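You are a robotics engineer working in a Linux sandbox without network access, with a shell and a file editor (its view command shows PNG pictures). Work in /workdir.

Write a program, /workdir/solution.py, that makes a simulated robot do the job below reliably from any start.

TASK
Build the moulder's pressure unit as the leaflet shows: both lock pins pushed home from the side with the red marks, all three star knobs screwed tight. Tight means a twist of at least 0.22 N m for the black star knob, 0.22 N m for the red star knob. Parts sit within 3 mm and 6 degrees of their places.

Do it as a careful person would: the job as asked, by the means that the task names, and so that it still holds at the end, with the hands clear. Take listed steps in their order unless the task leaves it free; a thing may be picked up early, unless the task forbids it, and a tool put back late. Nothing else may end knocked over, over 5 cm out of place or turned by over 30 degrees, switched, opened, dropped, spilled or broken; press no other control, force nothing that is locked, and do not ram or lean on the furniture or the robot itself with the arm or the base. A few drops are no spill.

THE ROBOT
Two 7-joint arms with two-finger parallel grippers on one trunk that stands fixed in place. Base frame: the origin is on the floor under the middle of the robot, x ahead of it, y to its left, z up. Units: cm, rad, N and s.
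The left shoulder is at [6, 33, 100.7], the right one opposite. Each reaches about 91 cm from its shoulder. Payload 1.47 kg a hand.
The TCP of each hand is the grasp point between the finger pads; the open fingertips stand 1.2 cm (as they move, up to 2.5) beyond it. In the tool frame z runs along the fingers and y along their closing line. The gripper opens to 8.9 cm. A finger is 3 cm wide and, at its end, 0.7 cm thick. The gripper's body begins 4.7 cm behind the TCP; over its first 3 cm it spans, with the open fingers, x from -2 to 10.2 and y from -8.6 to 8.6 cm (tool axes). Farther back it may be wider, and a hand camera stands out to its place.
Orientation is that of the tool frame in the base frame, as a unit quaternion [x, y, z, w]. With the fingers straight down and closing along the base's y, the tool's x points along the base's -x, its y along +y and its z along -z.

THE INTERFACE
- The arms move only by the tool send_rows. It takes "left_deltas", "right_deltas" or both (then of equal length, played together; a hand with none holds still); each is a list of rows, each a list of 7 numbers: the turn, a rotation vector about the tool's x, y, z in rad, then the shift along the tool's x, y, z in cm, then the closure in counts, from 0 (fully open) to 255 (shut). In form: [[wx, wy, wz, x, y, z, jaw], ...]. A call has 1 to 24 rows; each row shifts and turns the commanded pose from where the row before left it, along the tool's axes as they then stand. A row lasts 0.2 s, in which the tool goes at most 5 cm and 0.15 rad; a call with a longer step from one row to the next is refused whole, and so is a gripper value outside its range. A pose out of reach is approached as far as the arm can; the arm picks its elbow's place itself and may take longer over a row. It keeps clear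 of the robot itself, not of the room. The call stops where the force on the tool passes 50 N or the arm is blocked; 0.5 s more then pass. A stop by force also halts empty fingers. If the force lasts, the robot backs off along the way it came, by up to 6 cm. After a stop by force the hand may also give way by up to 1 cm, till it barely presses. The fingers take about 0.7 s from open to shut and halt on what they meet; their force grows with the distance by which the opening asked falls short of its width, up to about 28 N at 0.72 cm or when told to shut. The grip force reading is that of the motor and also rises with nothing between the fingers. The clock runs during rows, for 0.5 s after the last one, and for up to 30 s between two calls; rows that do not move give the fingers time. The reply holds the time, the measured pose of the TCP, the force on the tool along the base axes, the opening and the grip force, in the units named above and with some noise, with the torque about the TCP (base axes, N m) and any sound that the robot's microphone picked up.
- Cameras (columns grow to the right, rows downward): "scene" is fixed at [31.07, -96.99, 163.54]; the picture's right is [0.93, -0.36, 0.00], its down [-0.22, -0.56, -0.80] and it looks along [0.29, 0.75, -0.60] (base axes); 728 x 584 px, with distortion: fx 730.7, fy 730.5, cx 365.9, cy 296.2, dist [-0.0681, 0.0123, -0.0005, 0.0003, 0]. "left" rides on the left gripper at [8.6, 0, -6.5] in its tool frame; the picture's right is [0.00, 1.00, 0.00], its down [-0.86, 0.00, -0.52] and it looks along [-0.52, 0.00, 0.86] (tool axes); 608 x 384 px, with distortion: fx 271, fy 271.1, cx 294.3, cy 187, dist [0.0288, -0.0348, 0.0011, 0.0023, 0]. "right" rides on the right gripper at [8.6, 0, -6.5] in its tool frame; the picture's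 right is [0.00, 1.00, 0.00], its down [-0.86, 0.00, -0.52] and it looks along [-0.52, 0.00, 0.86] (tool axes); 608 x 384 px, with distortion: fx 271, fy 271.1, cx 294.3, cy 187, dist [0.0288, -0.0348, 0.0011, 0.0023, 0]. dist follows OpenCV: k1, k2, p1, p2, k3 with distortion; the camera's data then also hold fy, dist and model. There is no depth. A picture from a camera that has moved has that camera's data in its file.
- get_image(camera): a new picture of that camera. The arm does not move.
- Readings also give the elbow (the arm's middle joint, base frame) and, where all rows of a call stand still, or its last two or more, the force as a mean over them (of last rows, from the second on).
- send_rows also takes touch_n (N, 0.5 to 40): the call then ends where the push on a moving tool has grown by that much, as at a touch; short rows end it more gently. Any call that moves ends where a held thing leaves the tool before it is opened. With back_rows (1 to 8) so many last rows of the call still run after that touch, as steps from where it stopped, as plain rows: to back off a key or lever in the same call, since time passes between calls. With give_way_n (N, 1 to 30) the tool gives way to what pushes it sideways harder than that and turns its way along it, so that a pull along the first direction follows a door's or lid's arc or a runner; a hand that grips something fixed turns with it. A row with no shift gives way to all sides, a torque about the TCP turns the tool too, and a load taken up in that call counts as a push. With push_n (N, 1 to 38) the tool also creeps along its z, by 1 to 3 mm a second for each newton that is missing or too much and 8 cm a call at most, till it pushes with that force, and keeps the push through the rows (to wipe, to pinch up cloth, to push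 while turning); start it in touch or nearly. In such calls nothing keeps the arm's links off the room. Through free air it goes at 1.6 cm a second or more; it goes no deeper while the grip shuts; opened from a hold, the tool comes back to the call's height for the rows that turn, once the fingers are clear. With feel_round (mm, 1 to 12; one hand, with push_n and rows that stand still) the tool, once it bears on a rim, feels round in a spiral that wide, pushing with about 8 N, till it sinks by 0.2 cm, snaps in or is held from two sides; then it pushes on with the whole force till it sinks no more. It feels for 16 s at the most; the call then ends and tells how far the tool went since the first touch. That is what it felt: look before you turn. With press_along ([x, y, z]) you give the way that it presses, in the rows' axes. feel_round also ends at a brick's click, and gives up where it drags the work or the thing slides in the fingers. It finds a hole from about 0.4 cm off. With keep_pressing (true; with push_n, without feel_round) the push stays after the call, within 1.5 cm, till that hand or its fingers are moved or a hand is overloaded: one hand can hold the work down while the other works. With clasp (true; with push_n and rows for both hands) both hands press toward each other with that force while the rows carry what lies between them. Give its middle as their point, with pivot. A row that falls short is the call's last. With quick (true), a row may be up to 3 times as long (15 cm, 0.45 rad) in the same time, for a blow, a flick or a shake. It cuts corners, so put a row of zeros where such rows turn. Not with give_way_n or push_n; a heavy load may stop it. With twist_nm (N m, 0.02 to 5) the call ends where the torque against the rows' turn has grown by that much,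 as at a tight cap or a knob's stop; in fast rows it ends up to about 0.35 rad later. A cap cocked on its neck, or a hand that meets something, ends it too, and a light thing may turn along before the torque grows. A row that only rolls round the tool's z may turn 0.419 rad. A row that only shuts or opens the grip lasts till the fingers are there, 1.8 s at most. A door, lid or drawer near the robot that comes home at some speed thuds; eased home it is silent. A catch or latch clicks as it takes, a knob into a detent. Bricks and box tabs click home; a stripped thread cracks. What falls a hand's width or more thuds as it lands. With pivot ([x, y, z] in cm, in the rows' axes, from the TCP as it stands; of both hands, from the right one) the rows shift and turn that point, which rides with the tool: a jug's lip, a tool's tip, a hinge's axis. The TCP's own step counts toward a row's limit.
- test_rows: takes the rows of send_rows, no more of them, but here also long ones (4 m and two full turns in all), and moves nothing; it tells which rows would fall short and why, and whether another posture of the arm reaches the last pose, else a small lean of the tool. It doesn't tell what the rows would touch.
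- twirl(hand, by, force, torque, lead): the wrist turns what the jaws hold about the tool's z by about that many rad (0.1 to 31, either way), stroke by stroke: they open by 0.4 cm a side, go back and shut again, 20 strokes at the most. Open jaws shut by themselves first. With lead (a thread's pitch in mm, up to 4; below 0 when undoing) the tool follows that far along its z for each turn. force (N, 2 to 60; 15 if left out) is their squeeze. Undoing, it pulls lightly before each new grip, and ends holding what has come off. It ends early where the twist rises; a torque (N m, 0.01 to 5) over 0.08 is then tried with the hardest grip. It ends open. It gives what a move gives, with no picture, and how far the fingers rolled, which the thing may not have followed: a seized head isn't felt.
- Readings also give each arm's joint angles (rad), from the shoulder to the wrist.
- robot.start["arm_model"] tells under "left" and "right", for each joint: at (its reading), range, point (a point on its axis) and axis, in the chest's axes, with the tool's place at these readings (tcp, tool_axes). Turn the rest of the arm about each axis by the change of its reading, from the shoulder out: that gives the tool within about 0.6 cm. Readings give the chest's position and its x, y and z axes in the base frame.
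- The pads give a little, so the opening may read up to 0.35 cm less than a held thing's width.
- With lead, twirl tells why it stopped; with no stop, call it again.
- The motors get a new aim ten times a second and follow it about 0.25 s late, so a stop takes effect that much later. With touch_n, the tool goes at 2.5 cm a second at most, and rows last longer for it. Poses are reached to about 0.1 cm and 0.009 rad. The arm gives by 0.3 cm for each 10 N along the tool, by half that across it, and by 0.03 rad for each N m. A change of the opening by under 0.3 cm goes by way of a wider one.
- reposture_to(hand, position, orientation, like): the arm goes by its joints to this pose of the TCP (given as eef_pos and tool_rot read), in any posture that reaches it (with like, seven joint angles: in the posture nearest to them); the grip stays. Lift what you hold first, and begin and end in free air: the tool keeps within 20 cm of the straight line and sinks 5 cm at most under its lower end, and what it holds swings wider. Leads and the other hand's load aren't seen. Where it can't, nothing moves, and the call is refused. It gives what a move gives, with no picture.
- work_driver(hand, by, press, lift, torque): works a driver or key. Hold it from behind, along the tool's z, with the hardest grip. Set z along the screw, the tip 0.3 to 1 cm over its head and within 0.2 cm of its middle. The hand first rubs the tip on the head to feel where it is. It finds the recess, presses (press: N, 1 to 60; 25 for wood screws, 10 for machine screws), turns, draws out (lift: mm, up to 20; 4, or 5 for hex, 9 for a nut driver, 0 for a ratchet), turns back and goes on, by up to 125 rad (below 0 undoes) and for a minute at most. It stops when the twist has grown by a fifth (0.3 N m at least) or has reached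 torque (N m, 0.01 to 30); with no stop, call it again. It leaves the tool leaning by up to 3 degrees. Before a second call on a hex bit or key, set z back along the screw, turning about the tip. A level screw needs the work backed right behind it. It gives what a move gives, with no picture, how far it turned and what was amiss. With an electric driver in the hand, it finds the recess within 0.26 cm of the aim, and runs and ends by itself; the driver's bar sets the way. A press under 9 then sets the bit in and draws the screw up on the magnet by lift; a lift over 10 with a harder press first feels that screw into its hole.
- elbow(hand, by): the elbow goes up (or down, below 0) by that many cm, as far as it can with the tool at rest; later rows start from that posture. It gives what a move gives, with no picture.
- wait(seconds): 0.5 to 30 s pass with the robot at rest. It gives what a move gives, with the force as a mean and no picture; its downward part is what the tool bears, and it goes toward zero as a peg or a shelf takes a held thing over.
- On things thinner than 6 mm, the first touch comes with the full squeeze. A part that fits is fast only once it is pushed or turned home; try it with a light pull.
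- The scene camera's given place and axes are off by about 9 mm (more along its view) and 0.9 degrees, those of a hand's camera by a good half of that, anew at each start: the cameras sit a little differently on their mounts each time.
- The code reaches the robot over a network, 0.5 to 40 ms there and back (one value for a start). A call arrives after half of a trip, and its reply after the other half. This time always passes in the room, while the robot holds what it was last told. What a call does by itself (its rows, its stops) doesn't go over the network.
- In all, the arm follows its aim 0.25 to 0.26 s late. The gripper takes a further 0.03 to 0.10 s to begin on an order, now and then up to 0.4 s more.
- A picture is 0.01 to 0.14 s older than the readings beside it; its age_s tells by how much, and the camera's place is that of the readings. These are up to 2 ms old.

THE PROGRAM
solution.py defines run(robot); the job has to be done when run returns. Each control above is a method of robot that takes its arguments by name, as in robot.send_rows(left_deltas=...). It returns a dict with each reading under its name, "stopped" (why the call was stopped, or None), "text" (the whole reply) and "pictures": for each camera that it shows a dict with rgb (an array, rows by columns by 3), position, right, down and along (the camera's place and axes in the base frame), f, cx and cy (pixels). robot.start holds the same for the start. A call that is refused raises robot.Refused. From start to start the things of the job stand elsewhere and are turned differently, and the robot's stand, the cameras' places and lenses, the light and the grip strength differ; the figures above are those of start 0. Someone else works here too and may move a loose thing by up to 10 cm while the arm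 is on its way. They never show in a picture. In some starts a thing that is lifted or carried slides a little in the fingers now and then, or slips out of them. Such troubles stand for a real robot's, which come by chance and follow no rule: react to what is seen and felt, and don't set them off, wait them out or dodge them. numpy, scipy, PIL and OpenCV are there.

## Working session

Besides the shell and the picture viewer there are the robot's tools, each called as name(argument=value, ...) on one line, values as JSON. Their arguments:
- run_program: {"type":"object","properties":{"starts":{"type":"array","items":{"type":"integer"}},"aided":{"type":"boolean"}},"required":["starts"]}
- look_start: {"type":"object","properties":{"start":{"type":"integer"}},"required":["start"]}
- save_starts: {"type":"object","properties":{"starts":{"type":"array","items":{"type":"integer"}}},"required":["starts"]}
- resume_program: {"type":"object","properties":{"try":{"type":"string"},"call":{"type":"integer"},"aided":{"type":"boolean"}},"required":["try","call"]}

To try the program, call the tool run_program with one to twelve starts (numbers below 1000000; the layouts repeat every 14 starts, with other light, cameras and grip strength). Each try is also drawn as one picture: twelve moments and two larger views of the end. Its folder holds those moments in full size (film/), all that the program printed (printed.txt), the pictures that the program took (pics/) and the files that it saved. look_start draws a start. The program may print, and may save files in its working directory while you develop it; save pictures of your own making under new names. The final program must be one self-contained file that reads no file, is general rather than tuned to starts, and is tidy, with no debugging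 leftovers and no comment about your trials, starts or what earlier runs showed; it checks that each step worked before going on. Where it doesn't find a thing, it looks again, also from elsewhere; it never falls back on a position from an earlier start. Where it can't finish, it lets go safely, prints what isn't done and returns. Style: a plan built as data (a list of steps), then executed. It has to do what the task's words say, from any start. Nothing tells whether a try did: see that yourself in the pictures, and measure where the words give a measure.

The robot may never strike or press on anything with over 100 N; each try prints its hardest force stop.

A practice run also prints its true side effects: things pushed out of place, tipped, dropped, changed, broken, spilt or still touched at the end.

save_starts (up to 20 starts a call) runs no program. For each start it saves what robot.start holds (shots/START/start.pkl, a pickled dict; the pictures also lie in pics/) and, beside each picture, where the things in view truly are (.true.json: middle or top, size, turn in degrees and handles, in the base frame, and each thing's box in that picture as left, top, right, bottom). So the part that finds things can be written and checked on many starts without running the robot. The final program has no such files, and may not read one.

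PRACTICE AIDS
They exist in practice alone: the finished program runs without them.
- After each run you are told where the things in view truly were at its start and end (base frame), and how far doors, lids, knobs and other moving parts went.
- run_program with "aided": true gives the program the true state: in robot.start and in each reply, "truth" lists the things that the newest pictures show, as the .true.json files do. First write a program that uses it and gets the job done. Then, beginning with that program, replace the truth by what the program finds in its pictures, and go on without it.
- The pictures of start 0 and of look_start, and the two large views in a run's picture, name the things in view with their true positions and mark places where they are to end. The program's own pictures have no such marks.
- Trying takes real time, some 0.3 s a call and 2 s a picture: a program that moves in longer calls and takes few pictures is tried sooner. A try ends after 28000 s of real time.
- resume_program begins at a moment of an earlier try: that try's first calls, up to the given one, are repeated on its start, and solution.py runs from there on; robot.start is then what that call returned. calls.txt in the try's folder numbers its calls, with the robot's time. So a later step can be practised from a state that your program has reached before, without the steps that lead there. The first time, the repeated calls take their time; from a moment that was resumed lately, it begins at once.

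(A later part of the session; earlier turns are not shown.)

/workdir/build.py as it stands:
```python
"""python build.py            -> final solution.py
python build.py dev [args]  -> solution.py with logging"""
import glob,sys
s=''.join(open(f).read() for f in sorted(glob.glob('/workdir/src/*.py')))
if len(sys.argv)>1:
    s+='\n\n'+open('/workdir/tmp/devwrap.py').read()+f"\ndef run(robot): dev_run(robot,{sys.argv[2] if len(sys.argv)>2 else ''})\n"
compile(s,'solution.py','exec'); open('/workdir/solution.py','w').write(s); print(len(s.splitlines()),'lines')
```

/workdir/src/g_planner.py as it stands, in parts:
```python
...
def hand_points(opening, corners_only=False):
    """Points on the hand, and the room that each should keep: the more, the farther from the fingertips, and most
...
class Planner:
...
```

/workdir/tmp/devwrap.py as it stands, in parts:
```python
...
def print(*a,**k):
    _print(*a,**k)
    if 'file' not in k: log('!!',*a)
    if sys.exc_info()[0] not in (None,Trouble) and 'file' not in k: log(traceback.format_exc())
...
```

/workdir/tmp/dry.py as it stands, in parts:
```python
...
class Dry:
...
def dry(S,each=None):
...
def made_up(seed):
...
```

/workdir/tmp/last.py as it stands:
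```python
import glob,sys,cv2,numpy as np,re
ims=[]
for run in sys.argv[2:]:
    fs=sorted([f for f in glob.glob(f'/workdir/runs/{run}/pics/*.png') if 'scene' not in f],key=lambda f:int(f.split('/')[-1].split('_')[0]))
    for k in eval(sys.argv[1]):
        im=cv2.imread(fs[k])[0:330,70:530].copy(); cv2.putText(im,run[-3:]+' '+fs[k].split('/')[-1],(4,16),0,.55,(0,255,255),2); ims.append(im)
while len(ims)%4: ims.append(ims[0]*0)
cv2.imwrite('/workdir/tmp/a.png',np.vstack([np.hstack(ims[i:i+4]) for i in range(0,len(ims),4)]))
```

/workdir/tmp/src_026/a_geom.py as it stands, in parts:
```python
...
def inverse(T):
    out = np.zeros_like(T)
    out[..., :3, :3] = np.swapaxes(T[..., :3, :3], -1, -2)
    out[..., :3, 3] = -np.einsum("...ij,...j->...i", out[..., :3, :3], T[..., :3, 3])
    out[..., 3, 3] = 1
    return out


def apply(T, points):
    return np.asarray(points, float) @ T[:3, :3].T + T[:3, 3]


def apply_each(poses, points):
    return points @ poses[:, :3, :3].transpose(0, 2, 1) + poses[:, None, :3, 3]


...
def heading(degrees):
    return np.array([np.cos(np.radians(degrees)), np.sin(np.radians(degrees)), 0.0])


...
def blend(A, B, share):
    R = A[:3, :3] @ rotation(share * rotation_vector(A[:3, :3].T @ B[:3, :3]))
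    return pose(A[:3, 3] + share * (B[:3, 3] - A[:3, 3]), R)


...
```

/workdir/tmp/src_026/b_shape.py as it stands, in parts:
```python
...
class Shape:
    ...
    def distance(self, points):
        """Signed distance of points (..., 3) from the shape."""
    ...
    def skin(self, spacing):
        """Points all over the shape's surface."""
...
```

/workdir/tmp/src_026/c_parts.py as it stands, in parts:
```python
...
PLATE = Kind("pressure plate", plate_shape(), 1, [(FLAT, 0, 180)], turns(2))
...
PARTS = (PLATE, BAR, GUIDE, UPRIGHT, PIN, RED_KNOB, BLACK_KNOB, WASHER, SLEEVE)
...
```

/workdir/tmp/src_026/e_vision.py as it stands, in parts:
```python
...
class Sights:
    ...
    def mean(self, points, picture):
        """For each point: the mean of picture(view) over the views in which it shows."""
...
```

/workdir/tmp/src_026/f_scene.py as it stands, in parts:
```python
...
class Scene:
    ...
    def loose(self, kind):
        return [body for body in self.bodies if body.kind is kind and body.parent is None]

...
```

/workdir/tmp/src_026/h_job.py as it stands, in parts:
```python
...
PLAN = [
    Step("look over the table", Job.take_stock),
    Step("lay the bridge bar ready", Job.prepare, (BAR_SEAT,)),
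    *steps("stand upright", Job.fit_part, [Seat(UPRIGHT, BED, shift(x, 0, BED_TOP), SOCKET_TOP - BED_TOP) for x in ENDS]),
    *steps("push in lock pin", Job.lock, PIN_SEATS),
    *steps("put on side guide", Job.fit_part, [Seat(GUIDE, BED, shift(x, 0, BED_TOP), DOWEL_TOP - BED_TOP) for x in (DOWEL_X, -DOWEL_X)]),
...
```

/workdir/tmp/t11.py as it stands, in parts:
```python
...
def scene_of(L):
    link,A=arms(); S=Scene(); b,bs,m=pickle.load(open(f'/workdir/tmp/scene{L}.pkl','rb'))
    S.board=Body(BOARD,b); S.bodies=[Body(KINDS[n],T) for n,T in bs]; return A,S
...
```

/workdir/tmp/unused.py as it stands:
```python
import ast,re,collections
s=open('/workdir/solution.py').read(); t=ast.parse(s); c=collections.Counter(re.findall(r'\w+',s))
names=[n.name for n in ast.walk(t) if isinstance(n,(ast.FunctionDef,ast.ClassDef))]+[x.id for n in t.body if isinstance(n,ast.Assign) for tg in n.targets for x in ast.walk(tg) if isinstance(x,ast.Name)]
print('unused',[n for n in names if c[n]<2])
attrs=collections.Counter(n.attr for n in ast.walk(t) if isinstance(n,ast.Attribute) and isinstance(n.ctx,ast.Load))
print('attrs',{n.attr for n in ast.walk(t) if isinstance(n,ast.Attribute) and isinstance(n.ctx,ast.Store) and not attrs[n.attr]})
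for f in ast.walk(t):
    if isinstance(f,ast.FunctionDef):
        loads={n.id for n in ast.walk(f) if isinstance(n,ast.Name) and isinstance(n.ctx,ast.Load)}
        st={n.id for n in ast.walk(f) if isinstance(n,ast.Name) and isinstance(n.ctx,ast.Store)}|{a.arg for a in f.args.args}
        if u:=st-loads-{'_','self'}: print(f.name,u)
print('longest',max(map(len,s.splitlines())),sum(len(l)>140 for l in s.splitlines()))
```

```bash
cd /workdir && export OMP_NUM_THREADS=1 OPENBLAS_NUM_THREADS=1 && cat > tmp/t80.py <<'EOF'
# share of plate displacements (<=10 cm, unseen) that some fast move would hit
exec(open('/workdir/tmp/dry.py').read().split("if __name__=='__main__':\n    for key")[0])
if sys.argv[2]=='old': Planner.clears_plate=lambda *a:True
Q=np.random.default_rng(0); OFF=np.array([Q.uniform(3,10)*heading(Q.uniform(0,360)) for _ in range(150)])
p0=Dry.passed; sr=Dry.send_rows
def rows(s,**k): s.gentle=bool(k.get('touch_n')); return sr(s,**k)
Dry.send_rows=rows
def passed(s,arm,Ts,secs,what):
    p0(s,arm,Ts,secs,what); S=s.job.scene
    if what=='wait' or not S.loose(PLATE) or PLAN[s.step].name.startswith('lay in'): return
    plate=S.loose(PLATE)[0]
    if not hasattr(s,'hit'):
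        s.hit={}; skin=apply(plate.local,PLATE.skin[PLATE.skin[:,2]>.5])
        s.ok=np.array([S.distance(skin+o,plate).min()>0.1 for o in OFF])
    pts=hand_points(round(arm.opening,1))[0]
    if arm.held: pts=np.vstack([pts,apply(arm.held.local,arm.held.kind.skin)])
    Ts=[blend(a,b,k/3) for a,b in zip(Ts,Ts[1:]) for k in range(3)]
    P=apply_each(np.array(Ts),pts).reshape(-1,3); P=P[(P[:,2]<84)&(np.linalg.norm((P-plate.local[:3,3])[:,:2],axis=1)<20)]
    if len(P):
        h=np.array([PLATE.shape.distance(apply(inverse(plate.local),P-o)).min()<0.05 for o in OFF])&s.ok
        key=what if what=='swing' else 'creep' if s.gentle else 'move'
        s.hit[key]=s.hit.get(key,False)|h
Dry.passed=passed
for key in eval(sys.argv[1]):
    R=dry(scene_of(key)[1] if key<14 else made_up(key))
    hs=[apply(t[5],KINDS_BY[t[1]].skin)[:,2].min()-75 for t in R.trail if t[2]=='swing'] if (KINDS_BY:={k.name:k for k in PARTS}) else 0
    print(key,{k:round(v.sum()/R.ok.sum(),2) for k,v in R.hit.items()},'mean h %.1f'%np.mean(hs),'t %.0f'%R.t,R.worst,' '.join(R.notes),flush=True)
EOF
(timeout 560 python tmp/t80.py 'range(14)' old > tmp/o80a.txt 2>&1 &); timeout 560 python tmp/t80.py 'range(14)' new > tmp/o80b.txt 2>&1; sleep 5; cat tmp/o80a.txt; echo; cat tmp/o80b.txt
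```

```text
0 {'swing': np.float64(0.29), 'creep': np.float64(0.05), 'move': np.float64(0.05)} mean h 9.0 t 480 (2.39, 15) 
1 {'swing': np.float64(0.24), 'creep': np.float64(0.11), 'move': np.float64(0.11)} mean h 8.4 t 494 (2.32, 14) 
2 {'creep': np.float64(0.05), 'move': np.float64(0.05), 'swing': np.float64(0.0)} mean h 8.2 t 491 (2.22, 14) 
3 {'creep': np.float64(0.73), 'move': np.float64(0.64), 'swing': np.float64(0.21)} mean h 8.8 t 521 (1.99, 9) 1:l10.8 slide1
4 {'swing': np.float64(0.23), 'creep': np.float64(0.07), 'move': np.float64(0.06)} mean h 8.9 t 493 (2.33, 14) 
5 {'swing': np.float64(0.06), 'creep': np.float64(0.05), 'move': np.float64(0.05)} mean h 7.9 t 510 (2.1, 12) slide10
6 {'swing': np.float64(0.0), 'creep': np.float64(0.0), 'move': np.float64(0.0)} mean h 9.1 t 488 (2.4, 15) 
7 {'swing': np.float64(0.0), 'creep': np.float64(0.05), 'move': np.float64(0.03)} mean h 8.4 t 524 (1.33, 14) 14:r6.1 via14
8 {'swing': np.float64(0.15), 'creep': np.float64(0.09), 'move': np.float64(0.1)} mean h 9.1 t 520 (2.03, 15) via15
9 {'swing': np.float64(0.62), 'creep': np.float64(0.05), 'move': np.float64(0.05)} mean h 9.2 t 490 (2.4, 14) 
10 {'swing': np.float64(0.54), 'creep': np.float64(0.0), 'move': np.float64(0.0)} mean h 10.0 t 503 (2.31, 15) slide10
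11 {'move': np.float64(0.0), 'swing': np.float64(0.22), 'creep': np.float64(0.07)} mean h 8.5 t 489 (2.73, 8) 
12 {'swing': np.float64(0.07), 'creep': np.float64(0.08), 'move': np.float64(0.08)} mean h 9.1 t 499 (2.4, 15) 
13 {'swing': np.float64(0.38), 'creep': np.float64(0.06), 'move': np.float64(0.06)} mean h 8.5 t 485 (2.53, 10) 

0 {'swing': np.float64(0.0), 'creep': np.float64(0.05), 'move': np.float64(0.05)} mean h 9.3 t 479 (2.39, 15) 
1 {'swing': np.float64(0.0), 'creep': np.float64(0.11), 'move': np.float64(0.11)} mean h 8.8 t 496 (2.32, 14) 
2 {'creep': np.float64(0.05), 'move': np.float64(0.05), 'swing': np.float64(0.0)} mean h 8.2 t 491 (2.22, 14) 
3 {'creep': np.float64(0.73), 'move': np.float64(0.64), 'swing': np.float64(0.0)} mean h 9.1 t 527 (1.99, 9) 1:l10.8 slide1
4 {'swing': np.float64(0.0), 'creep': np.float64(0.07), 'move': np.float64(0.06)} mean h 9.1 t 494 (2.33, 14) 
5 {'creep': np.float64(0.05), 'move': np.float64(0.05), 'swing': np.float64(0.0)} mean h 7.9 t 511 (2.1, 12) slide10
6 {'swing': np.float64(0.0), 'creep': np.float64(0.0), 'move': np.float64(0.0)} mean h 9.2 t 488 (2.4, 15) 
7 {'swing': np.float64(0.0), 'creep': np.float64(0.05), 'move': np.float64(0.03)} mean h 8.4 t 524 (1.33, 14) 14:r6.1 via14
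8 {'swing': np.float64(0.0), 'creep': np.float64(0.09), 'move': np.float64(0.1)} mean h 9.3 t 522 (2.03, 15) via15
9 {'swing': np.float64(0.0), 'creep': np.float64(0.05), 'move': np.float64(0.05)} mean h 9.5 t 492 (2.4, 14) 
10 {'swing': np.float64(0.0), 'creep': np.float64(0.0), 'move': np.float64(0.0)} mean h 10.3 t 501 (2.31, 15) slide10
11 {'move': np.float64(0.0), 'swing': np.float64(0.0), 'creep': np.float64(0.07)} mean h 8.7 t 490 (2.74, 8) 
12 {'swing': np.float64(0.0), 'creep': np.float64(0.08), 'move': np.float64(0.08)} mean h 9.4 t 499 (2.4, 15) 
13 {'swing': np.float64(0.0), 'creep': np.float64(0.06), 'move': np.float64(0.06)} mean h 9.0 t 488 (2.53, 10) 
```

```bash
cd /workdir && export OMP_NUM_THREADS=1 OPENBLAS_NUM_THREADS=1 && (timeout 540 python tmp/dry.py 'range(20,45)' > tmp/o81a.txt 2>&1 &); timeout 540 python tmp/dry.py 'range(45,70)' > tmp/o81b.txt 2>&1; sleep 10; cat tmp/o81a.txt tmp/o81b.txt | cut -c1-200
```

```text
20 bed(64,6,-172) (2.71, 4)  12s
21 bed(64,6,-78) (2.34, 12)  11s
22 bed(64,20,-53) (2.28, 15)  11s
23 bed(66,13,73) (2.25, 14) nopush16 16s
24 bed(63,10,-178) (2.23, 12) slide10 11s
25 bed(68,-0,81) (2.51, 5) via4 slide10 nopush16 18s
26 bed(61,5,-103) (2.52, 14)  10s
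27 bed(68,7,-76) (2.0, 15)  11s
28 bed(62,13,-66) (2.41, 12)  11s
29 bed(65,5,95) (2.4, 12) via4 18s
30 bed(63,4,-84) (2.43, 9)  12s
31 bed(66,8,-106) (1.8, 15) via14 via15 21s
32 bed(65,8,116) (1.32, 5) via5 nopush17 14s
33 bed(65,14,92) (2.44, 14)  10s
34 bed(70,11,-86) (2.39, 12)  11s
35 bed(62,8,73) (2.37, 5) 1:l6.2 slide1 via4 nopush16 15s
36 bed(61,9,97) (1.75, 9)  14s
37 bed(67,0,-107) (2.4, 14)  11s
38 bed(64,4,174) (1.39, 10) 10:l6.0 slide10 10s
39 bed(66,7,54) (1.47, 4) via4 via15 nopush16 15s
40 bed(62,5,-97) (2.32, 5)  10s
41 bed(64,10,-9) (2.85, 12)  9s
42 bed(64,8,-109) (2.41, 6)  11s
43 bed(66,1,-89) (2.43, 12)  10s
44 bed(62,14,100) (2.53, 6)  10s
45 bed(65,12,-68) (2.56, 15) via15 15s
46 bed(68,4,-91) (2.54, 5) slide10 12s
47 bed(65,1,-88) (1.47, 15)  14s
48 bed(66,5,-110) (2.03, 14) 10:l6.2 slide10 via14 20s
49 bed(66,13,-115) (2.34, 5)  10s
50 bed(65,14,96) (2.35, 12)  11s
51 bed(62,7,80) (1.88, 15) via15 18s
52 bed(65,5,2) (1.75, 14) slide1 10s
53 bed(67,20,-83) (2.26, 12)  10s
54 bed(64,12,52) (2.32, 4) nopush16 10s
55 bed(69,2,83) (2.34, 14) via4 10:l6.1 slide10 nopush16 16s
56 bed(63,10,94) (2.55, 4)  11s
57 bed(64,13,123) (1.39, 5) via5 18s
58 bed(65,1,-18) (1.35, 10) slide1 10s
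59 bed(60,8,85) (2.3, 5)  10s
60 bed(65,2,155) (1.26, 14) slide1 via5 18s
61 bed(68,11,-105) (1.49, 6)  10s
62 bed(68,17,104) (2.17, 10) via5 via9 nopush17 27s
63 bed(64,15,65) (2.27, 5) nopush16 10s
64 bed(65,-1,115) (2.36, 12) via9 nopush17 30s
65 bed(65,3,82) (2.45, 5) via4 15s
66 bed(65,0,-121) (1.97, 14) slide10 via14 16s
67 bed(66,14,111) (2.44, 15) nopush17 11s
68 bed(65,16,64) (2.29, 5) nopush16 10s
69 bed(65,13,-95) (1.33, 14) via14 19s
```

```bash
cd /workdir && python build.py && python tmp/unused.py && diff solution.py tmp/solution_026.py; cp solution.py tmp/solution_028.py && rm -rf tmp/src_028 && cp -r src tmp/src_028; pgrep -af "tmp/" | head; df -h /workdir | tail -1
```

```text
2361 lines
unused ['__post_init__']
attrs set()
longest 140 0
1422c1422
< CARRY_STAGE, CARRY_HEIGHT, EDGE_MARGIN, PLATE_MARGIN = 9.0, 4.2, 13.0, 12.0
---
> CARRY_STAGE, CARRY_HEIGHT, EDGE_MARGIN = 9.0, 4.2, 13.0
1815,1819d1814
<     def clears_plate(self, points):
<         """Whether points keep above the loose plate's tall stem, or well away: it may have been moved since it was seen."""
<         tops = [max(apply(plate.local, PLATE.skin), key=Z.dot) for plate in self.scene.loose(PLATE)]
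<         return all((np.linalg.norm((points[points[..., 2] < top[2] + 1] - top)[:, :2], axis=1) > PLATE_MARGIN).all() for top in tops)
< 
1823,1827c1818,1820
<         hand = hand_points(round(arm.opening, 1), True)[0]
<         load = apply(arm.held.local, arm.held.kind.skin) if arm.held else hand[:0]
<         return (apply_each(path, hand)[..., 2].min() > BOARD_TOP + (3.0 if arm.held else 7.0)
<                 and self.clears_plate(apply_each(path, np.vstack([hand, load])))
<                 and all(self.room(tools, arm.opening, load=arm.held, extra=1.8) > 1 for tools in (path[[0, -1]], path)))
---
>         low = apply_each(path, hand_points(round(arm.opening, 1), True)[0])[..., 2].min()
>         return low > BOARD_TOP + (3.0 if arm.held else 7.0) and all(
>             self.room(tools, arm.opening, load=arm.held, extra=1.8) > 1 for tools in (path[[0, -1]], path))
/dev/vda        252G  5.3G   76G   7% /
```

run_program(starts=[519,520,521,522,523,524,525,526,527,528], aided=false)

```text
start 519: the program ran to its end; ended at 1074 s after 752 calls; force stops 0; side effects: none; picture: runs/028_start519/film.png
truly, at the start (base frame, cm): moulder bed middle [65.4, 4.5, 77.0], turned -90.0 degrees; side guide middle [76.9, 24.7, 76.1], turned 10.0 degrees; bridge upright middle [59.5, -14.5, 80.2], turned -90.0 degrees; lock pin middle [60.9, -27.0, 76.3], turned -90.0 degrees; nylon washer middle [80.5, -15.5, 75.9], turned -90.0 degrees; side guide middle [63.3, 51.4, 75.1], turned -119.0 degrees; bridge upright middle [59.5, -21.0, 80.2], turned -90.0 degrees; lock pin middle [60.9, -32.0, 76.3], turned -90.0 degrees; nylon washer middle [80.5, -22.0, 75.9], turned -90.0 degrees; pressure plate middle [63.5, 26.0, 79.2], turned -90.0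 degrees; gap sleeve middle [83.4, -28.9, 76.1], turned -44.0 degrees; bridge bar middle [81.5, 4.5, 76.5], turned -90.0 degrees; black star knob middle [59.5, -40.3, 75.3], turned 138.0 degrees; black star knob middle [75.1, -28.9, 76.3], turned 120.0 degrees; red star knob middle [74.0, -15.7, 76.3], turned 90.0 degrees
truly, at the end (base frame, cm): moulder bed middle [65.4, 4.5, 77.0], turned -90.0 degrees; side guide middle [65.5, 10.5, 77.4], turned 89.0 degrees; lock pin middle [65.2, 14.5, 77.6], turned -90.0 degrees; side guide middle [65.6, -1.5, 77.4], turned -90.0 degrees; bridge upright middle [65.5, 14.5, 81.5], turned -92.0 degrees; lock pin middle [65.1, -5.5, 77.6], turned -90.0 degrees; nylon washer middle [65.5, 14.5, 85.0], turned -60.0 degrees; pressure plate middle [65.4, 4.5, 82.1], turned -92.0 degrees; bridge bar middle [65.4, 4.4, 84.3], turned -90.0 degrees; black star knob middle [65.5, 14.5, 86.6], turned 147.0 degrees; red star knob middle [65.4, 4.5, 86.1], turned 73.0 degrees
The pressure unit is built.

start 520: the program ran to its end; ended at 1007 s after 667 calls; force stops 0; side effects: none; picture: runs/028_start520/film.png
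truly, at the start (base frame, cm): moulder bed middle [65.3, 6.5, 77.0], turned -65.0 degrees; side guide middle [61.3, 31.5, 76.1], turned 72.0 degrees; bridge upright middle [59.5, -14.5, 80.2], turned -90.0 degrees; lock pin middle [60.9, -27.0, 76.3], turned -90.0 degrees; nylon washer middle [80.5, -15.5, 75.9], turned -90.0 degrees; side guide middle [76.8, 35.1, 76.1], turned 171.0 degrees; bridge upright middle [59.5, -21.0, 80.2], turned -90.0 degrees; lock pin middle [60.9, -32.0, 76.3], turned -90.0 degrees; nylon washer middle [80.5, -22.0, 75.9], turned -90.0 degrees; pressure plate middle [59.9, 48.0, 78.9], turned 47.0 degrees; gap sleeve middle [54.0, -37.7, 75.1], turned 175.0 degrees; bridge bar middle [81.5, 4.5, 76.5], turned -90.0 degrees; black star knob middle [71.6, -36.9, 75.7], turned -58.0 degrees; black star knob middle [69.5, -43.6, 75.3], turned -154.0 degrees; red star knob middle [74.2, -27.0, 76.3], turned 149.0 degrees; blue parts board middle [69.5, 4.5, 75.2], turned -90.0 degrees
truly, at the end (base frame, cm): moulder bed middle [65.3, 6.5, 77.0], turned -65.0 degrees; side guide middle [67.9, 1.1, 77.4], turned 114.0 degrees; bridge upright middle [69.6, -2.6, 81.5], turned -66.0 degrees; lock pin middle [60.9, 15.4, 77.6], turned -65.0 degrees; nylon washer middle [69.6, -2.6, 85.0], turned -35.0 degrees; side guide middle [62.8, 11.9, 77.4], turned 114.0 degrees; bridge upright middle [61.2, 15.6, 81.5], turned -67.0 degrees; lock pin middle [69.3, -2.7, 77.6], turned -63.0 degrees; nylon washer middle [61.2, 15.5, 85.0], turned -109.0 degrees; pressure plate middle [65.4, 6.5, 82.1], turned 113.0 degrees; bridge bar middle [65.4, 6.5, 84.3], turned -65.0 degrees; black star knob middle [61.2, 15.6, 86.6], turned 44.0 degrees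; black star knob middle [69.6, -2.6, 86.6], turned -128.0 degrees; red star knob middle [65.4, 6.5, 86.1], turned 156.0 degrees
The pressure unit is built.

start 521: the program ran to its end; ended at 1255 s after 846 calls; force stops 0; side effects: none; picture: runs/028_start521/film.png
truly, at the start (base frame, cm): moulder bed middle [66.5, 7.3, 77.0], turned -180.0 degrees; side guide middle [66.5, 36.5, 76.1], turned -90.0 degrees; bridge upright middle [59.5, -14.5, 80.2], turned -90.0 degrees; lock pin middle [60.9, -27.0, 76.3], turned -90.0 degrees; nylon washer middle [80.5, -15.5, 75.9], turned -90.0 degrees; side guide middle [59.7, 47.5, 75.8], turned -173.0 degrees; bridge upright middle [59.5, -21.0, 80.2], turned -90.0 degrees; lock pin middle [60.9, -32.0, 76.3], turned -90.0 degrees; nylon washer middle [80.5, -22.0, 75.9], turned -90.0 degrees; pressure plate middle [68.2, 26.3, 79.2], turned 17.0 degrees; gap sleeve middle [50.9, -29.0, 74.9], turned -92.0 degrees; bridge bar middle [81.5, 4.5, 76.5], turned -90.0 degrees; black star knob middle [68.9, -6.9, 76.3], turned 131.0 degrees; black star knob middle [60.1, -6.8, 76.3], turned -4.0 degrees; red star knob middle [72.7, -20.1, 76.3], turned -85.0 degrees
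truly, at the end (base frame, cm): moulder bed middle [66.5, 7.3, 77.0], turned -180.0 degrees; side guide middle [60.4, 7.2, 77.4], turned -180.0 degrees; bridge upright middle [56.5, 7.2, 81.5], turned -1.0 degrees; lock pin middle [56.6, 7.5, 77.6], turned -180.0 degrees; nylon washer middle [76.5, 7.2, 85.0], turned -91.0 degrees; side guide middle [72.5, 7.2, 77.4], turned -1.0 degrees; bridge upright middle [76.5, 7.2, 81.5], turned -2.0 degrees; lock pin middle [76.5, 7.6, 77.6], turned -180.0 degrees; pressure plate middle [66.5, 7.3, 82.1], turned -1.0 degrees; gap sleeve middle [66.5, 7.2, 82.7], turned 164.0 degrees; bridge bar middle [66.5, 7.1, 84.3], turned 0.0 degrees; black star knob middle [76.5, 7.2, 86.6], turned -46.0 degrees; red star knob middle [66.5, 7.3, 86.1], turned -111.0 degrees
The pressure unit is built.

start 522: the program ran to its end; ended at 1118 s after 771 calls; force stops 0; side effects: none; picture: runs/028_start522/film.png
truly, at the start (base frame, cm): moulder bed middle [58.2, 5.3, 77.0], turned -90.0 degrees; side guide middle [79.4, 30.4, 76.1], turned -95.0 degrees; bridge upright middle [59.5, -9.5, 80.2], turned -90.0 degrees; lock pin middle [60.9, -22.0, 76.3], turned -90.0 degrees; nylon washer middle [80.5, -10.5, 75.9], turned -90.0 degrees; side guide middle [61.9, 47.4, 76.1], turned -70.0 degrees; bridge upright middle [59.5, -16.0, 80.2], turned -90.0 degrees; lock pin middle [60.9, -27.0, 76.3], turned -90.0 degrees; nylon washer middle [80.5, -17.0, 75.9], turned -90.0 degrees; pressure plate middle [61.6, 31.3, 79.2], turned -102.0 degrees; gap sleeve middle [53.7, -24.8, 76.1], turned -99.0 degrees; bridge bar middle [81.5, 9.5, 76.5], turned -90.0 degrees; black star knob middle [69.4, -15.4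, 76.3], turned -88.0 degrees; black star knob middle [74.2, -21.7, 76.3], turned -29.0 degrees; red star knob middle [70.5, -36.6, 75.3], turned 67.0 degrees; blue parts board middle [69.5, 9.5, 75.2], turned -90.0 degrees
truly, at the end (base frame, cm): moulder bed middle [58.2, 5.3, 77.0], turned -91.0 degrees; side guide middle [58.2, -0.8, 77.4], turned -91.0 degrees; bridge upright middle [58.4, 15.3, 81.5], turned -92.0 degrees; lock pin middle [58.0, 15.4, 77.6], turned -91.0 degrees; nylon washer middle [58.3, 15.3, 85.0], turned -14.0 degrees; side guide middle [58.3, 11.3, 77.4], turned -91.0 degrees; bridge upright middle [58.2, -4.7, 81.5], turned -92.0 degrees; lock pin middle [57.8, -4.8, 77.6], turned -91.0 degrees; nylon washer middle [58.1, -4.7, 85.0], turned -60.0 degrees; pressure plate middle [58.3, 5.3, 82.1], turned -92.0 degrees; bridge bar middle [58.2, 5.3, 84.3], turned -90.0 degrees; black star knob middle [58.2, -4.7, 86.6], turned -98.0 degrees; black star knob middle [58.4, 15.3, 86.6], turned 9.0 degrees; red star knob middle [58.3, 5.3, 86.1], turned 69.0 degrees
The pressure unit is built.

start 523: the program ran to its end; ended at 1336 s after 877 calls; force stops 0; side effects: none; picture: runs/028_start523/film.png
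truly, at the start (base frame, cm): moulder bed middle [65.5, 13.7, 77.0], turned 7.0 degrees; side guide middle [63.5, 59.4, 75.1], turned -47.0 degrees; bridge upright middle [59.5, -9.5, 80.2], turned -90.0 degrees; lock pin middle [60.9, -22.0, 76.3], turned -90.0 degrees; nylon washer middle [80.5, -10.5, 75.9], turned -90.0 degrees; side guide middle [78.2, 35.7, 76.1], turned 166.0 degrees; bridge upright middle [59.5, -16.0, 80.2], turned -90.0 degrees; lock pin middle [60.9, -27.0, 76.3], turned -90.0 degrees; nylon washer middle [80.5, -17.0, 75.9], turned -90.0 degrees; pressure plate middle [60.4, 36.8, 79.2], turned -175.0 degrees; gap sleeve middle [75.8, -14.9, 76.1], turned 38.0 degrees; bridge bar middle [81.5, 9.5, 76.5], turned -90.0 degrees; black star knob middle [73.6, -24.0, 76.3], turned -81.0 degrees; black star knob middle [57.2, -34.4, 75.3], turned -8.0 degrees; red star knob middle [64.0, -34.9, 75.3], turned -82.0 degrees; blue parts board middle [69.5, 9.5, 75.2], turned -90.0 degrees
truly, at the end (base frame, cm): moulder bed middle [65.5, 13.7, 77.0], turned 7.0 degrees; side guide middle [71.5, 14.5, 77.4], turned -174.0 degrees; bridge upright middle [55.6, 12.6, 81.5], turned -174.0 degrees; lock pin middle [75.5, 14.6, 77.6], turned 8.0 degrees; nylon washer middle [75.5, 15.1, 85.0], turned -46.0 degrees; side guide middle [59.6, 13.1, 77.4], turned 7.0 degrees; bridge upright middle [75.4, 15.0, 81.5], turned 5.0 degrees; lock pin middle [55.6, 12.2, 77.6], turned 8.0 degrees; nylon washer middle [55.6, 12.6, 85.0], turned -97.0 degrees; pressure plate middle [65.5, 13.8, 82.1], turned -174.0 degrees; gap sleeve middle [65.6, 13.8, 82.7], turned -138.0 degrees; bridge bar middle [65.5, 13.8, 84.3], turned 8.0 degrees; black star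 knob middle [75.4, 15.0, 86.6], turned -114.0 degrees; black star knob middle [55.6, 12.6, 86.6], turned -17.0 degrees; red star knob middle [65.5, 13.8, 86.1], turned -79.0 degrees
stand upright 1: the left arm did not get through: stopped (left hand): the held thing left the tool; the commanded pose is now the measured one
The upright has left the fingers.
stand upright 2: the left arm did not get through: stopped (left hand): the held thing left the tool; the commanded pose is now the measured one
The upright has left the fingers.
put on the gap sleeve: the right arm did not get through: stopped (right hand): the held thing left the tool; the commanded pose is now the measured one
The gap sleeve has left the fingers.
The pressure unit is built.

start 524: the program ran to its end; ended at 1031 s after 707 calls; force stops 0; side effects: none; picture: runs/028_start524/film.png
truly, at the start (base frame, cm): moulder bed middle [65.8, 18.1, 77.0], turned -96.0 degrees; side guide middle [53.5, 25.8, 76.1], turned -2.0 degrees; bridge upright middle [59.5, -4.5, 80.2], turned -90.0 degrees; lock pin middle [60.9, -17.0, 76.3], turned -90.0 degrees; nylon washer middle [80.5, -5.5, 75.9], turned -90.0 degrees; side guide middle [58.3, 47.4, 76.1], turned -80.0 degrees; bridge upright middle [59.5, -11.0, 80.2], turned -90.0 degrees; lock pin middle [60.9, -22.0, 76.3], turned -90.0 degrees; nylon washer middle [80.5, -12.0, 75.9], turned -90.0 degrees; pressure plate middle [71.7, 40.6, 79.2], turned 90.0 degrees; gap sleeve middle [85.1, -27.3, 75.1], turned 104.0 degrees; bridge bar middle [81.5, 14.5, 76.5], turned -90.0 degrees; black star knob middle [54.2, -9.5, 76.3], turned -172.0 degrees; black star knob middle [51.8, -1.0, 75.7], turned 160.0 degrees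; red star knob middle [73.7, -31.3, 75.3], turned 114.0 degrees
truly, at the end (base frame, cm): moulder bed middle [65.8, 18.1, 77.0], turned -96.0 degrees; side guide middle [66.6, 24.1, 77.4], turned 83.0 degrees; bridge upright middle [64.8, 8.2, 81.5], turned -98.0 degrees; lock pin middle [66.6, 28.1, 77.6], turned -95.0 degrees; nylon washer middle [67.0, 28.0, 85.0], turned -66.0 degrees; side guide middle [65.2, 12.1, 77.4], turned -97.0 degrees; bridge upright middle [67.0, 28.0, 81.5], turned -97.0 degrees; lock pin middle [64.5, 8.3, 77.6], turned -97.0 degrees; nylon washer middle [64.9, 8.1, 85.0], turned -66.0 degrees; pressure plate middle [65.9, 18.1, 82.1], turned 82.0 degrees; bridge bar middle [65.9, 18.1, 84.3], turned -96.0 degrees; black star knob middle [64.8, 8.2, 86.6], turned -168.0 degrees; black star knob middle [67.0, 28.0, 86.6], turned 140.0 degrees; red star knob middle [66.0, 18.1, 86.1], turned 142.0 degrees
The pressure unit is built.

start 525: the program ran to its end; ended at 1214 s after 796 calls; force stops 0; side effects: none; picture: runs/028_start525/film.png
truly, at the start (base frame, cm): moulder bed middle [65.1, 3.5, 77.0], turned -90.0 degrees; side guide middle [75.3, 27.9, 76.1], turned -147.0 degrees; bridge upright middle [59.3, -15.6, 80.2], turned -90.0 degrees; lock pin middle [60.8, -28.1, 76.3], turned -90.0 degrees; nylon washer middle [80.3, -16.4, 75.9], turned -90.0 degrees; side guide middle [74.6, 50.6, 75.1], turned 55.0 degrees; bridge upright middle [59.4, -22.1, 80.2], turned -90.0 degrees; lock pin middle [60.9, -33.1, 76.3], turned -90.0 degrees; nylon washer middle [80.4, -22.9, 75.9], turned -90.0 degrees; pressure plate middle [56.7, 26.0, 79.2], turned 83.0 degrees; gap sleeve middle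 [69.2, -26.6, 76.1], turned 160.0 degrees; bridge bar middle [81.2, 3.6, 76.5], turned -90.0 degrees; black star knob middle [70.3, -15.5, 76.3], turned -90.0 degrees; black star knob middle [91.9, -18.5, 75.3], turned -146.0 degrees; red star knob middle [76.7, -32.9, 76.3], turned -129.0 degrees
truly, at the end (base frame, cm): moulder bed middle [65.1, 3.5, 77.0], turned -90.0 degrees; side guide middle [65.2, 9.5, 77.4], turned -90.0 degrees; bridge upright middle [65.2, -6.5, 81.5], turned -91.0 degrees; lock pin middle [64.7, 13.5, 77.6], turned -91.0 degrees; nylon washer middle [65.3, -6.6, 85.0], turned -59.0 degrees; side guide middle [65.3, -2.6, 77.4], turned 90.0 degrees; bridge upright middle [65.1, 13.5, 81.5], turned -91.0 degrees; lock pin middle [64.9, -6.6, 77.6], turned -90.0 degrees; nylon washer middle [65.1, 13.5, 85.0], turned -44.0 degrees; pressure plate middle [65.2, 3.5, 82.1], turned 89.0 degrees; bridge bar middle [65.2, 3.4, 84.3], turned -89.0 degrees; black star knob middle [65.2, -6.5, 86.6], turned -129.0 degrees; black star knob middle [65.1, 13.5, 86.6], turned -171.0 degrees; red star knob middle [65.2, 3.5, 86.1], turned -130.0 degrees
The pressure unit is built.

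start 526: the program ran to its end; ended at 1258 s after 845 calls; force stops 0; side effects: none; picture: runs/028_start526/film.png
truly, at the start (base frame, cm): moulder bed middle [65.1, 8.9, 77.0], turned -90.0 degrees; side guide middle [73.5, 46.6, 76.1], turned 153.0 degrees; bridge upright middle [59.1, -10.1, 80.2], turned -90.0 degrees; lock pin middle [60.4, -22.6, 76.3], turned -90.0 degrees; nylon washer middle [80.1, -11.2, 75.9], turned -90.0 degrees; side guide middle [60.6, 51.9, 75.8], turned 149.0 degrees; bridge upright middle [59.0, -16.6, 80.2], turned -90.0 degrees; lock pin middle [60.4, -27.6, 76.3], turned -90.0 degrees; nylon washer middle [80.0, -17.7, 75.9], turned -90.0 degrees; pressure plate middle [74.8, 30.7, 79.2], turned -104.0 degrees; gap sleeve middle [66.3, -22.6, 76.1], turned -159.0 degrees; bridge bar middle [81.2, 8.8, 76.5], turned -90.0 degrees; black star knob middle [71.9, -20.8, 76.3], turned 122.0 degrees; black star knob middle [67.3, -28.6, 76.3], turned 143.0 degrees; red star knob middle [81.1, -36.3, 75.3], turned -99.0 degrees
truly, at the end (base frame, cm): moulder bed middle [65.2, 8.9, 77.0], turned -90.0 degrees; side guide middle [65.2, 2.8, 77.4], turned 89.0 degrees; bridge upright middle [65.3, 18.8, 81.5], turned -92.0 degrees; lock pin middle [64.9, 18.9, 77.6], turned -89.0 degrees; nylon washer middle [65.3, 18.8, 85.0], turned -92.0 degrees; side guide middle [65.3, 14.9, 77.4], turned 89.0 degrees; bridge upright middle [65.1, -1.1, 81.5], turned -92.0 degrees; lock pin middle [64.8, -1.1, 77.6], turned -90.0 degrees; nylon washer middle [65.1, -1.1, 85.0], turned -60.0 degrees; pressure plate middle [65.3, 8.9, 82.1], turned -92.0 degrees; bridge bar middle [65.2, 8.8, 84.3], turned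 -90.0 degrees; black star knob middle [65.3, 18.8, 86.6], turned 147.0 degrees; black star knob middle [65.1, -1.1, 86.6], turned 153.0 degrees; red star knob middle [65.3, 8.9, 86.1], turned 178.0 degrees
put on side guide 1: the left arm did not get through: stopped (left hand): the held thing left the tool; the commanded pose is now the measured one
The side guide has left the fingers.
put on washer 1: the washer cannot be lined up as it is held
put on washer 2: the right arm did not get through: stopped (right hand): the held thing left the tool; the commanded pose is now the measured one
The washer has left the fingers.
screw on the red star knob: the right arm did not get through: stopped (right hand): the held thing left the tool; the commanded pose is now the measured one
The red star knob has left the fingers.
The pressure unit is built.

start 527: the program ran to its end; ended at 1054 s after 705 calls; force stops 0; side effects: none; picture: runs/028_start527/film.png
truly, at the start (base frame, cm): moulder bed middle [65.4, 9.5, 77.0], turned -90.0 degrees; side guide middle [67.3, 54.6, 75.1], turned 62.0 degrees; bridge upright middle [59.5, -9.5, 80.2], turned -90.0 degrees; lock pin middle [60.9, -22.0, 76.3], turned -90.0 degrees; nylon washer middle [80.5, -10.5, 75.9], turned -90.0 degrees; side guide middle [54.1, 32.2, 76.1], turned -175.0 degrees; bridge upright middle [59.5, -16.0, 80.2], turned -90.0 degrees; lock pin middle [60.9, -27.0, 76.3], turned -90.0 degrees; nylon washer middle [80.5, -17.0, 75.9], turned -90.0 degrees; pressure plate middle [63.5, 31.0, 79.2], turned -90.0 degrees; gap sleeve middle [75.7, -17.2, 76.1], turned 129.0 degrees; bridge bar middle [81.5, 9.5, 76.5], turned -90.0 degrees; black star knob middle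 [66.0, -14.9, 76.3], turned -153.0 degrees; black star knob middle [90.3, -29.2, 75.3], turned -163.0 degrees; red star knob middle [68.4, -7.7, 76.3], turned -59.0 degrees
truly, at the end (base frame, cm): moulder bed middle [65.4, 9.5, 77.0], turned -90.0 degrees; side guide middle [65.5, 3.5, 77.4], turned 90.0 degrees; bridge upright middle [65.5, 19.5, 81.5], turned -92.0 degrees; lock pin middle [65.2, 19.5, 77.6], turned -90.0 degrees; nylon washer middle [65.5, 19.4, 85.0], turned -91.0 degrees; side guide middle [65.6, 15.5, 77.4], turned -91.0 degrees; bridge upright middle [65.5, -0.5, 81.5], turned -92.0 degrees; lock pin middle [65.1, -0.5, 77.6], turned -89.0 degrees; nylon washer middle [65.5, -0.5, 85.0], turned -61.0 degrees; pressure plate middle [65.6, 9.5, 82.1], turned -91.0 degrees; bridge bar middle [65.5, 9.4, 84.3], turned -90.0 degrees; black star knob middle [65.5, -0.5, 86.6], turned -164.0 degrees; black star knob middle [65.5, 19.5, 86.6], turned -145.0 degrees; red star knob middle [65.6, 9.5, 86.1], turned -75.0 degrees
put on the bridge bar: the fingers met something by the bridge bar
screw on the red star knob: the fingers missed the red star knob
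The pressure unit is built.

start 528: the program ran to its end; ended at 1079 s after 723 calls; force stops 0; side effects: none; picture: runs/028_start528/film.png
truly, at the start (base frame, cm): moulder bed middle [70.4, 10.9, 77.0], turned -91.0 degrees; side guide middle [54.5, 35.6, 76.1], turned 171.0 degrees; bridge upright middle [59.5, -4.5, 80.2], turned -90.0 degrees; lock pin middle [60.9, -17.0, 76.3], turned -90.0 degrees; nylon washer middle [80.5, -5.5, 75.9], turned -90.0 degrees; side guide middle [59.2, 54.7, 76.1], turned 30.0 degrees; bridge upright middle [59.5, -11.0, 80.2], turned -90.0 degrees; lock pin middle [60.9, -22.0, 76.3], turned -90.0 degrees; nylon washer middle [80.5, -12.0, 75.9], turned -90.0 degrees; pressure plate middle [68.7, 32.5, 79.2], turned 103.0 degrees; gap sleeve middle [84.7, -0.2, 76.1], turned 106.0 degrees; bridge bar middle [81.5, 14.5, 76.5], turned -90.0 degrees; black star knob middle [53.1, -24.8, 76.3], turned 114.0 degrees; black star knob middle [56.5, 7.1, 76.3], turned -44.0 degrees; red star knob middle [72.5, -26.7, 75.7], turned 70.0 degrees; blue parts board middle [69.5, 14.5, 75.2], turned -90.0 degrees
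truly, at the end (base frame, cm): moulder bed middle [70.4, 10.9, 77.0], turned -91.0 degrees; side guide middle [70.3, 4.9, 77.4], turned 88.0 degrees; bridge upright middle [70.8, 20.9, 81.5], turned -93.0 degrees; lock pin middle [70.4, 20.9, 77.6], turned -91.0 degrees; nylon washer middle [70.8, 20.9, 85.0], turned -97.0 degrees; side guide middle [70.7, 16.9, 77.4], turned 88.0 degrees; bridge upright middle [70.3, 0.9, 81.5], turned -93.0 degrees; lock pin middle [69.9, 0.9, 77.6], turned -92.0 degrees; nylon washer middle [70.3, 1.0, 85.0], turned -73.0 degrees; pressure plate middle [70.6, 10.9, 82.1], turned 87.0 degrees; bridge bar middle [70.6, 11.0, 84.3], turned -91.0 degrees; black star knob middle [70.8, 20.9, 86.6], turned 126.0 degrees; black star knob middle [70.3, 0.9, 86.6], turned -86.0 degrees; red star knob middle [70.6, 10.9, 86.1], turned 161.0 degrees
The pressure unit is built.
```

```bash
cd /workdir && python tmp/last.py '[-2,-1]' 028_start519 028_start520 028_start521 028_start522 028_start523 028_start524 028_start525 028_start526 028_start527 028_start528
```

```text
(no output)
```

View /workdir/tmp/a.png

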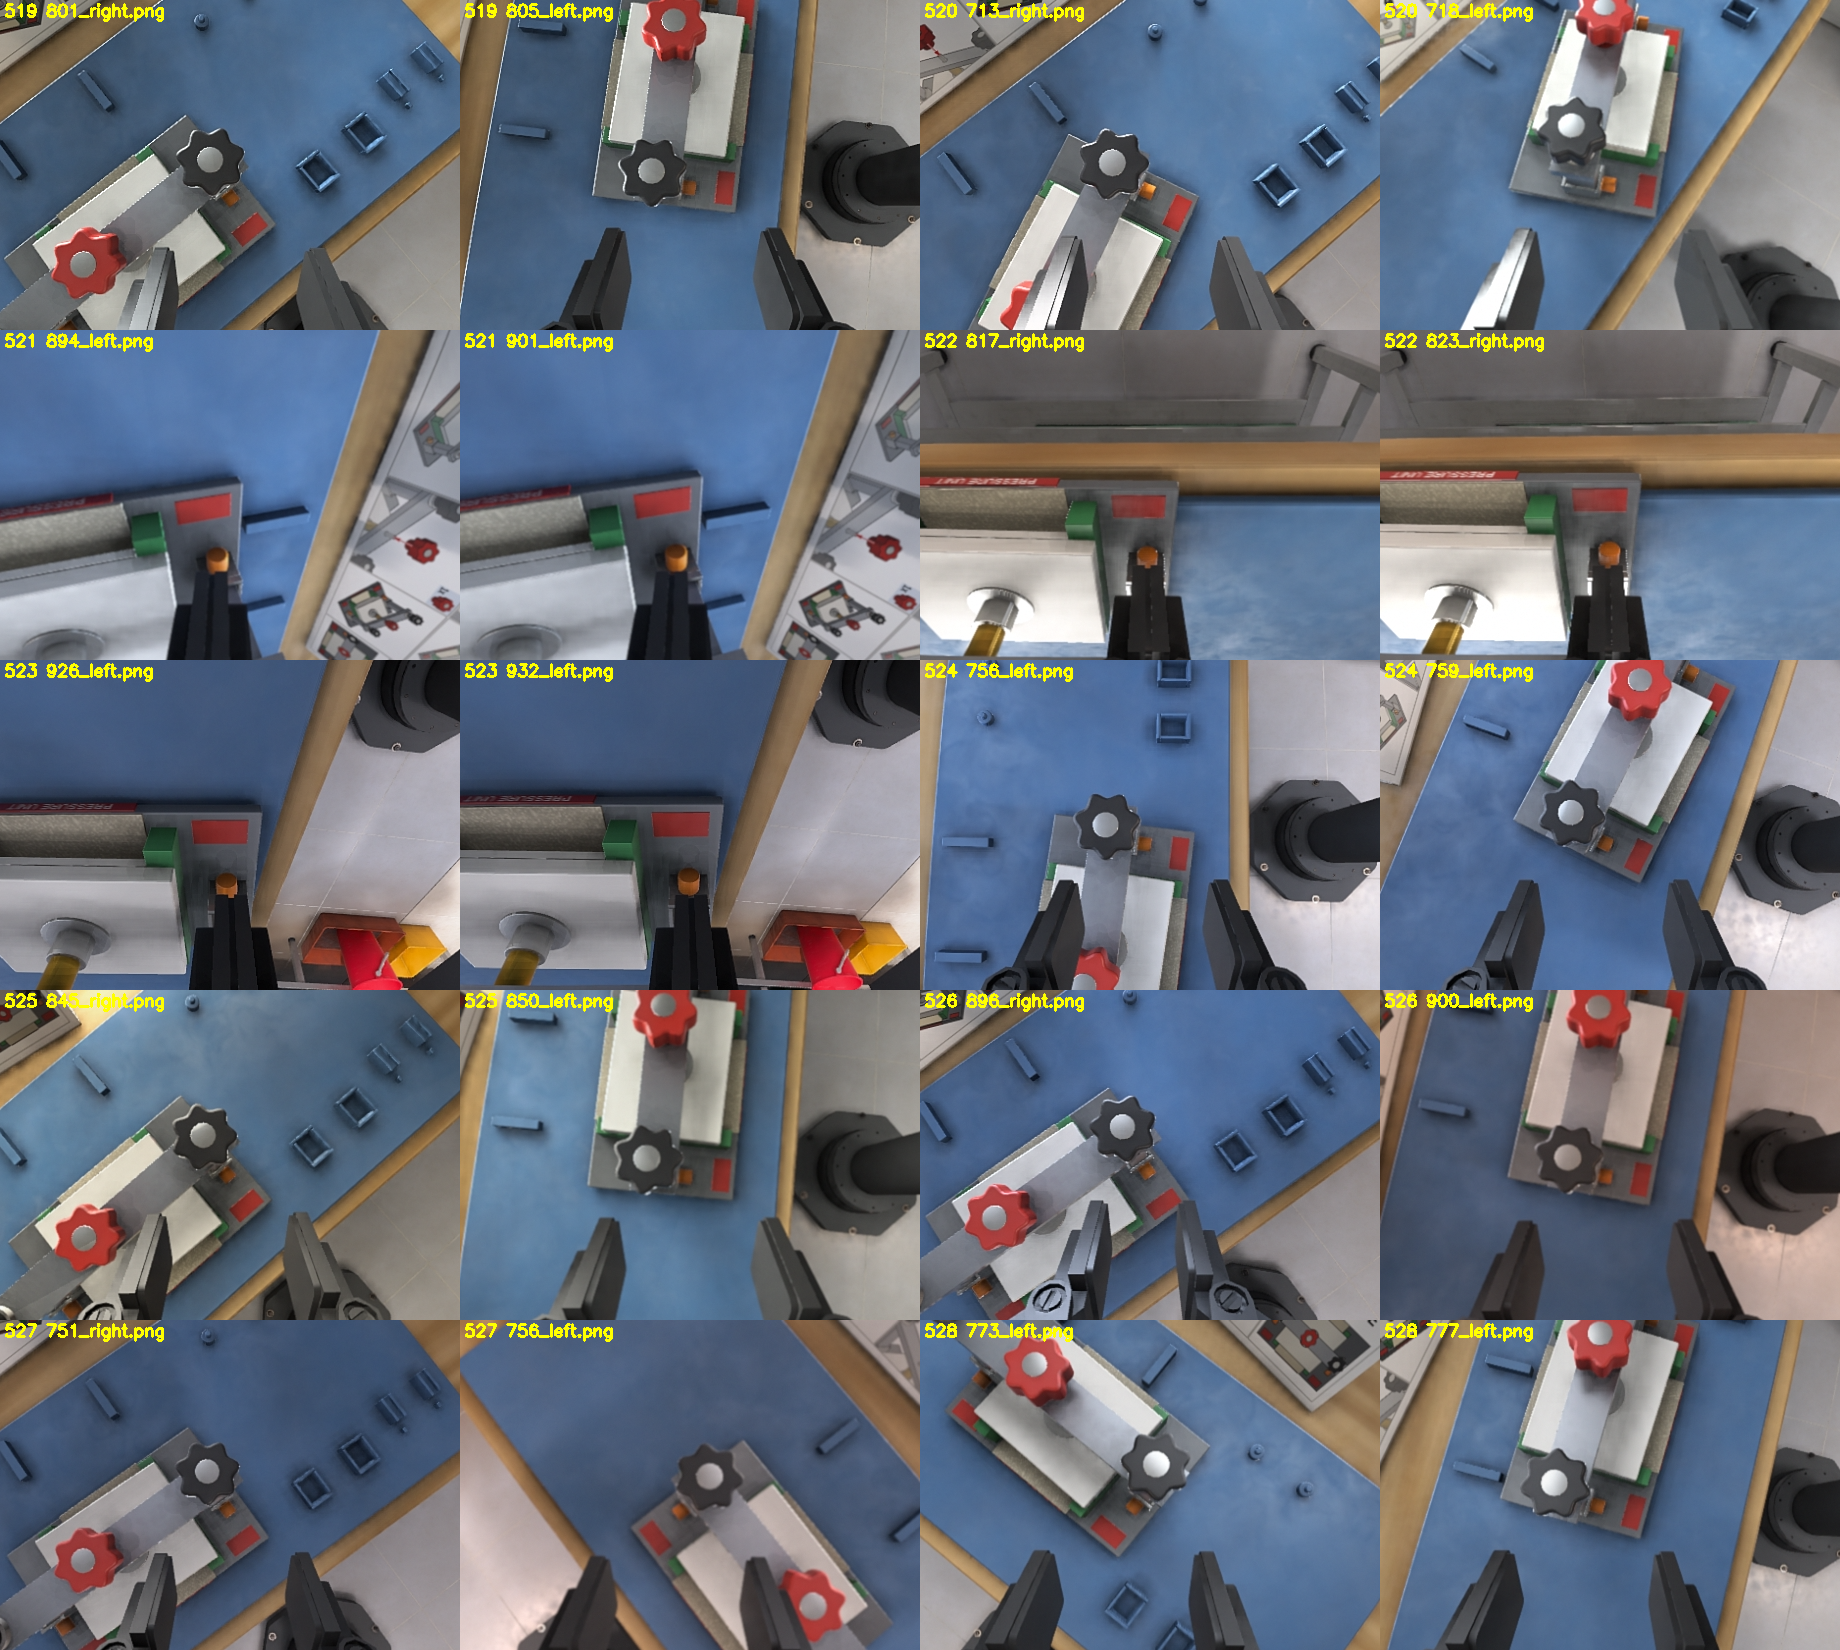

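```bash
cd /workdir && cmp solution.py tmp/solution_028.py && python tmp/last.py '[-10,-9,-8,-7,-6,-5,-4,-3]' 028_start521
```

```text
(no output)
```

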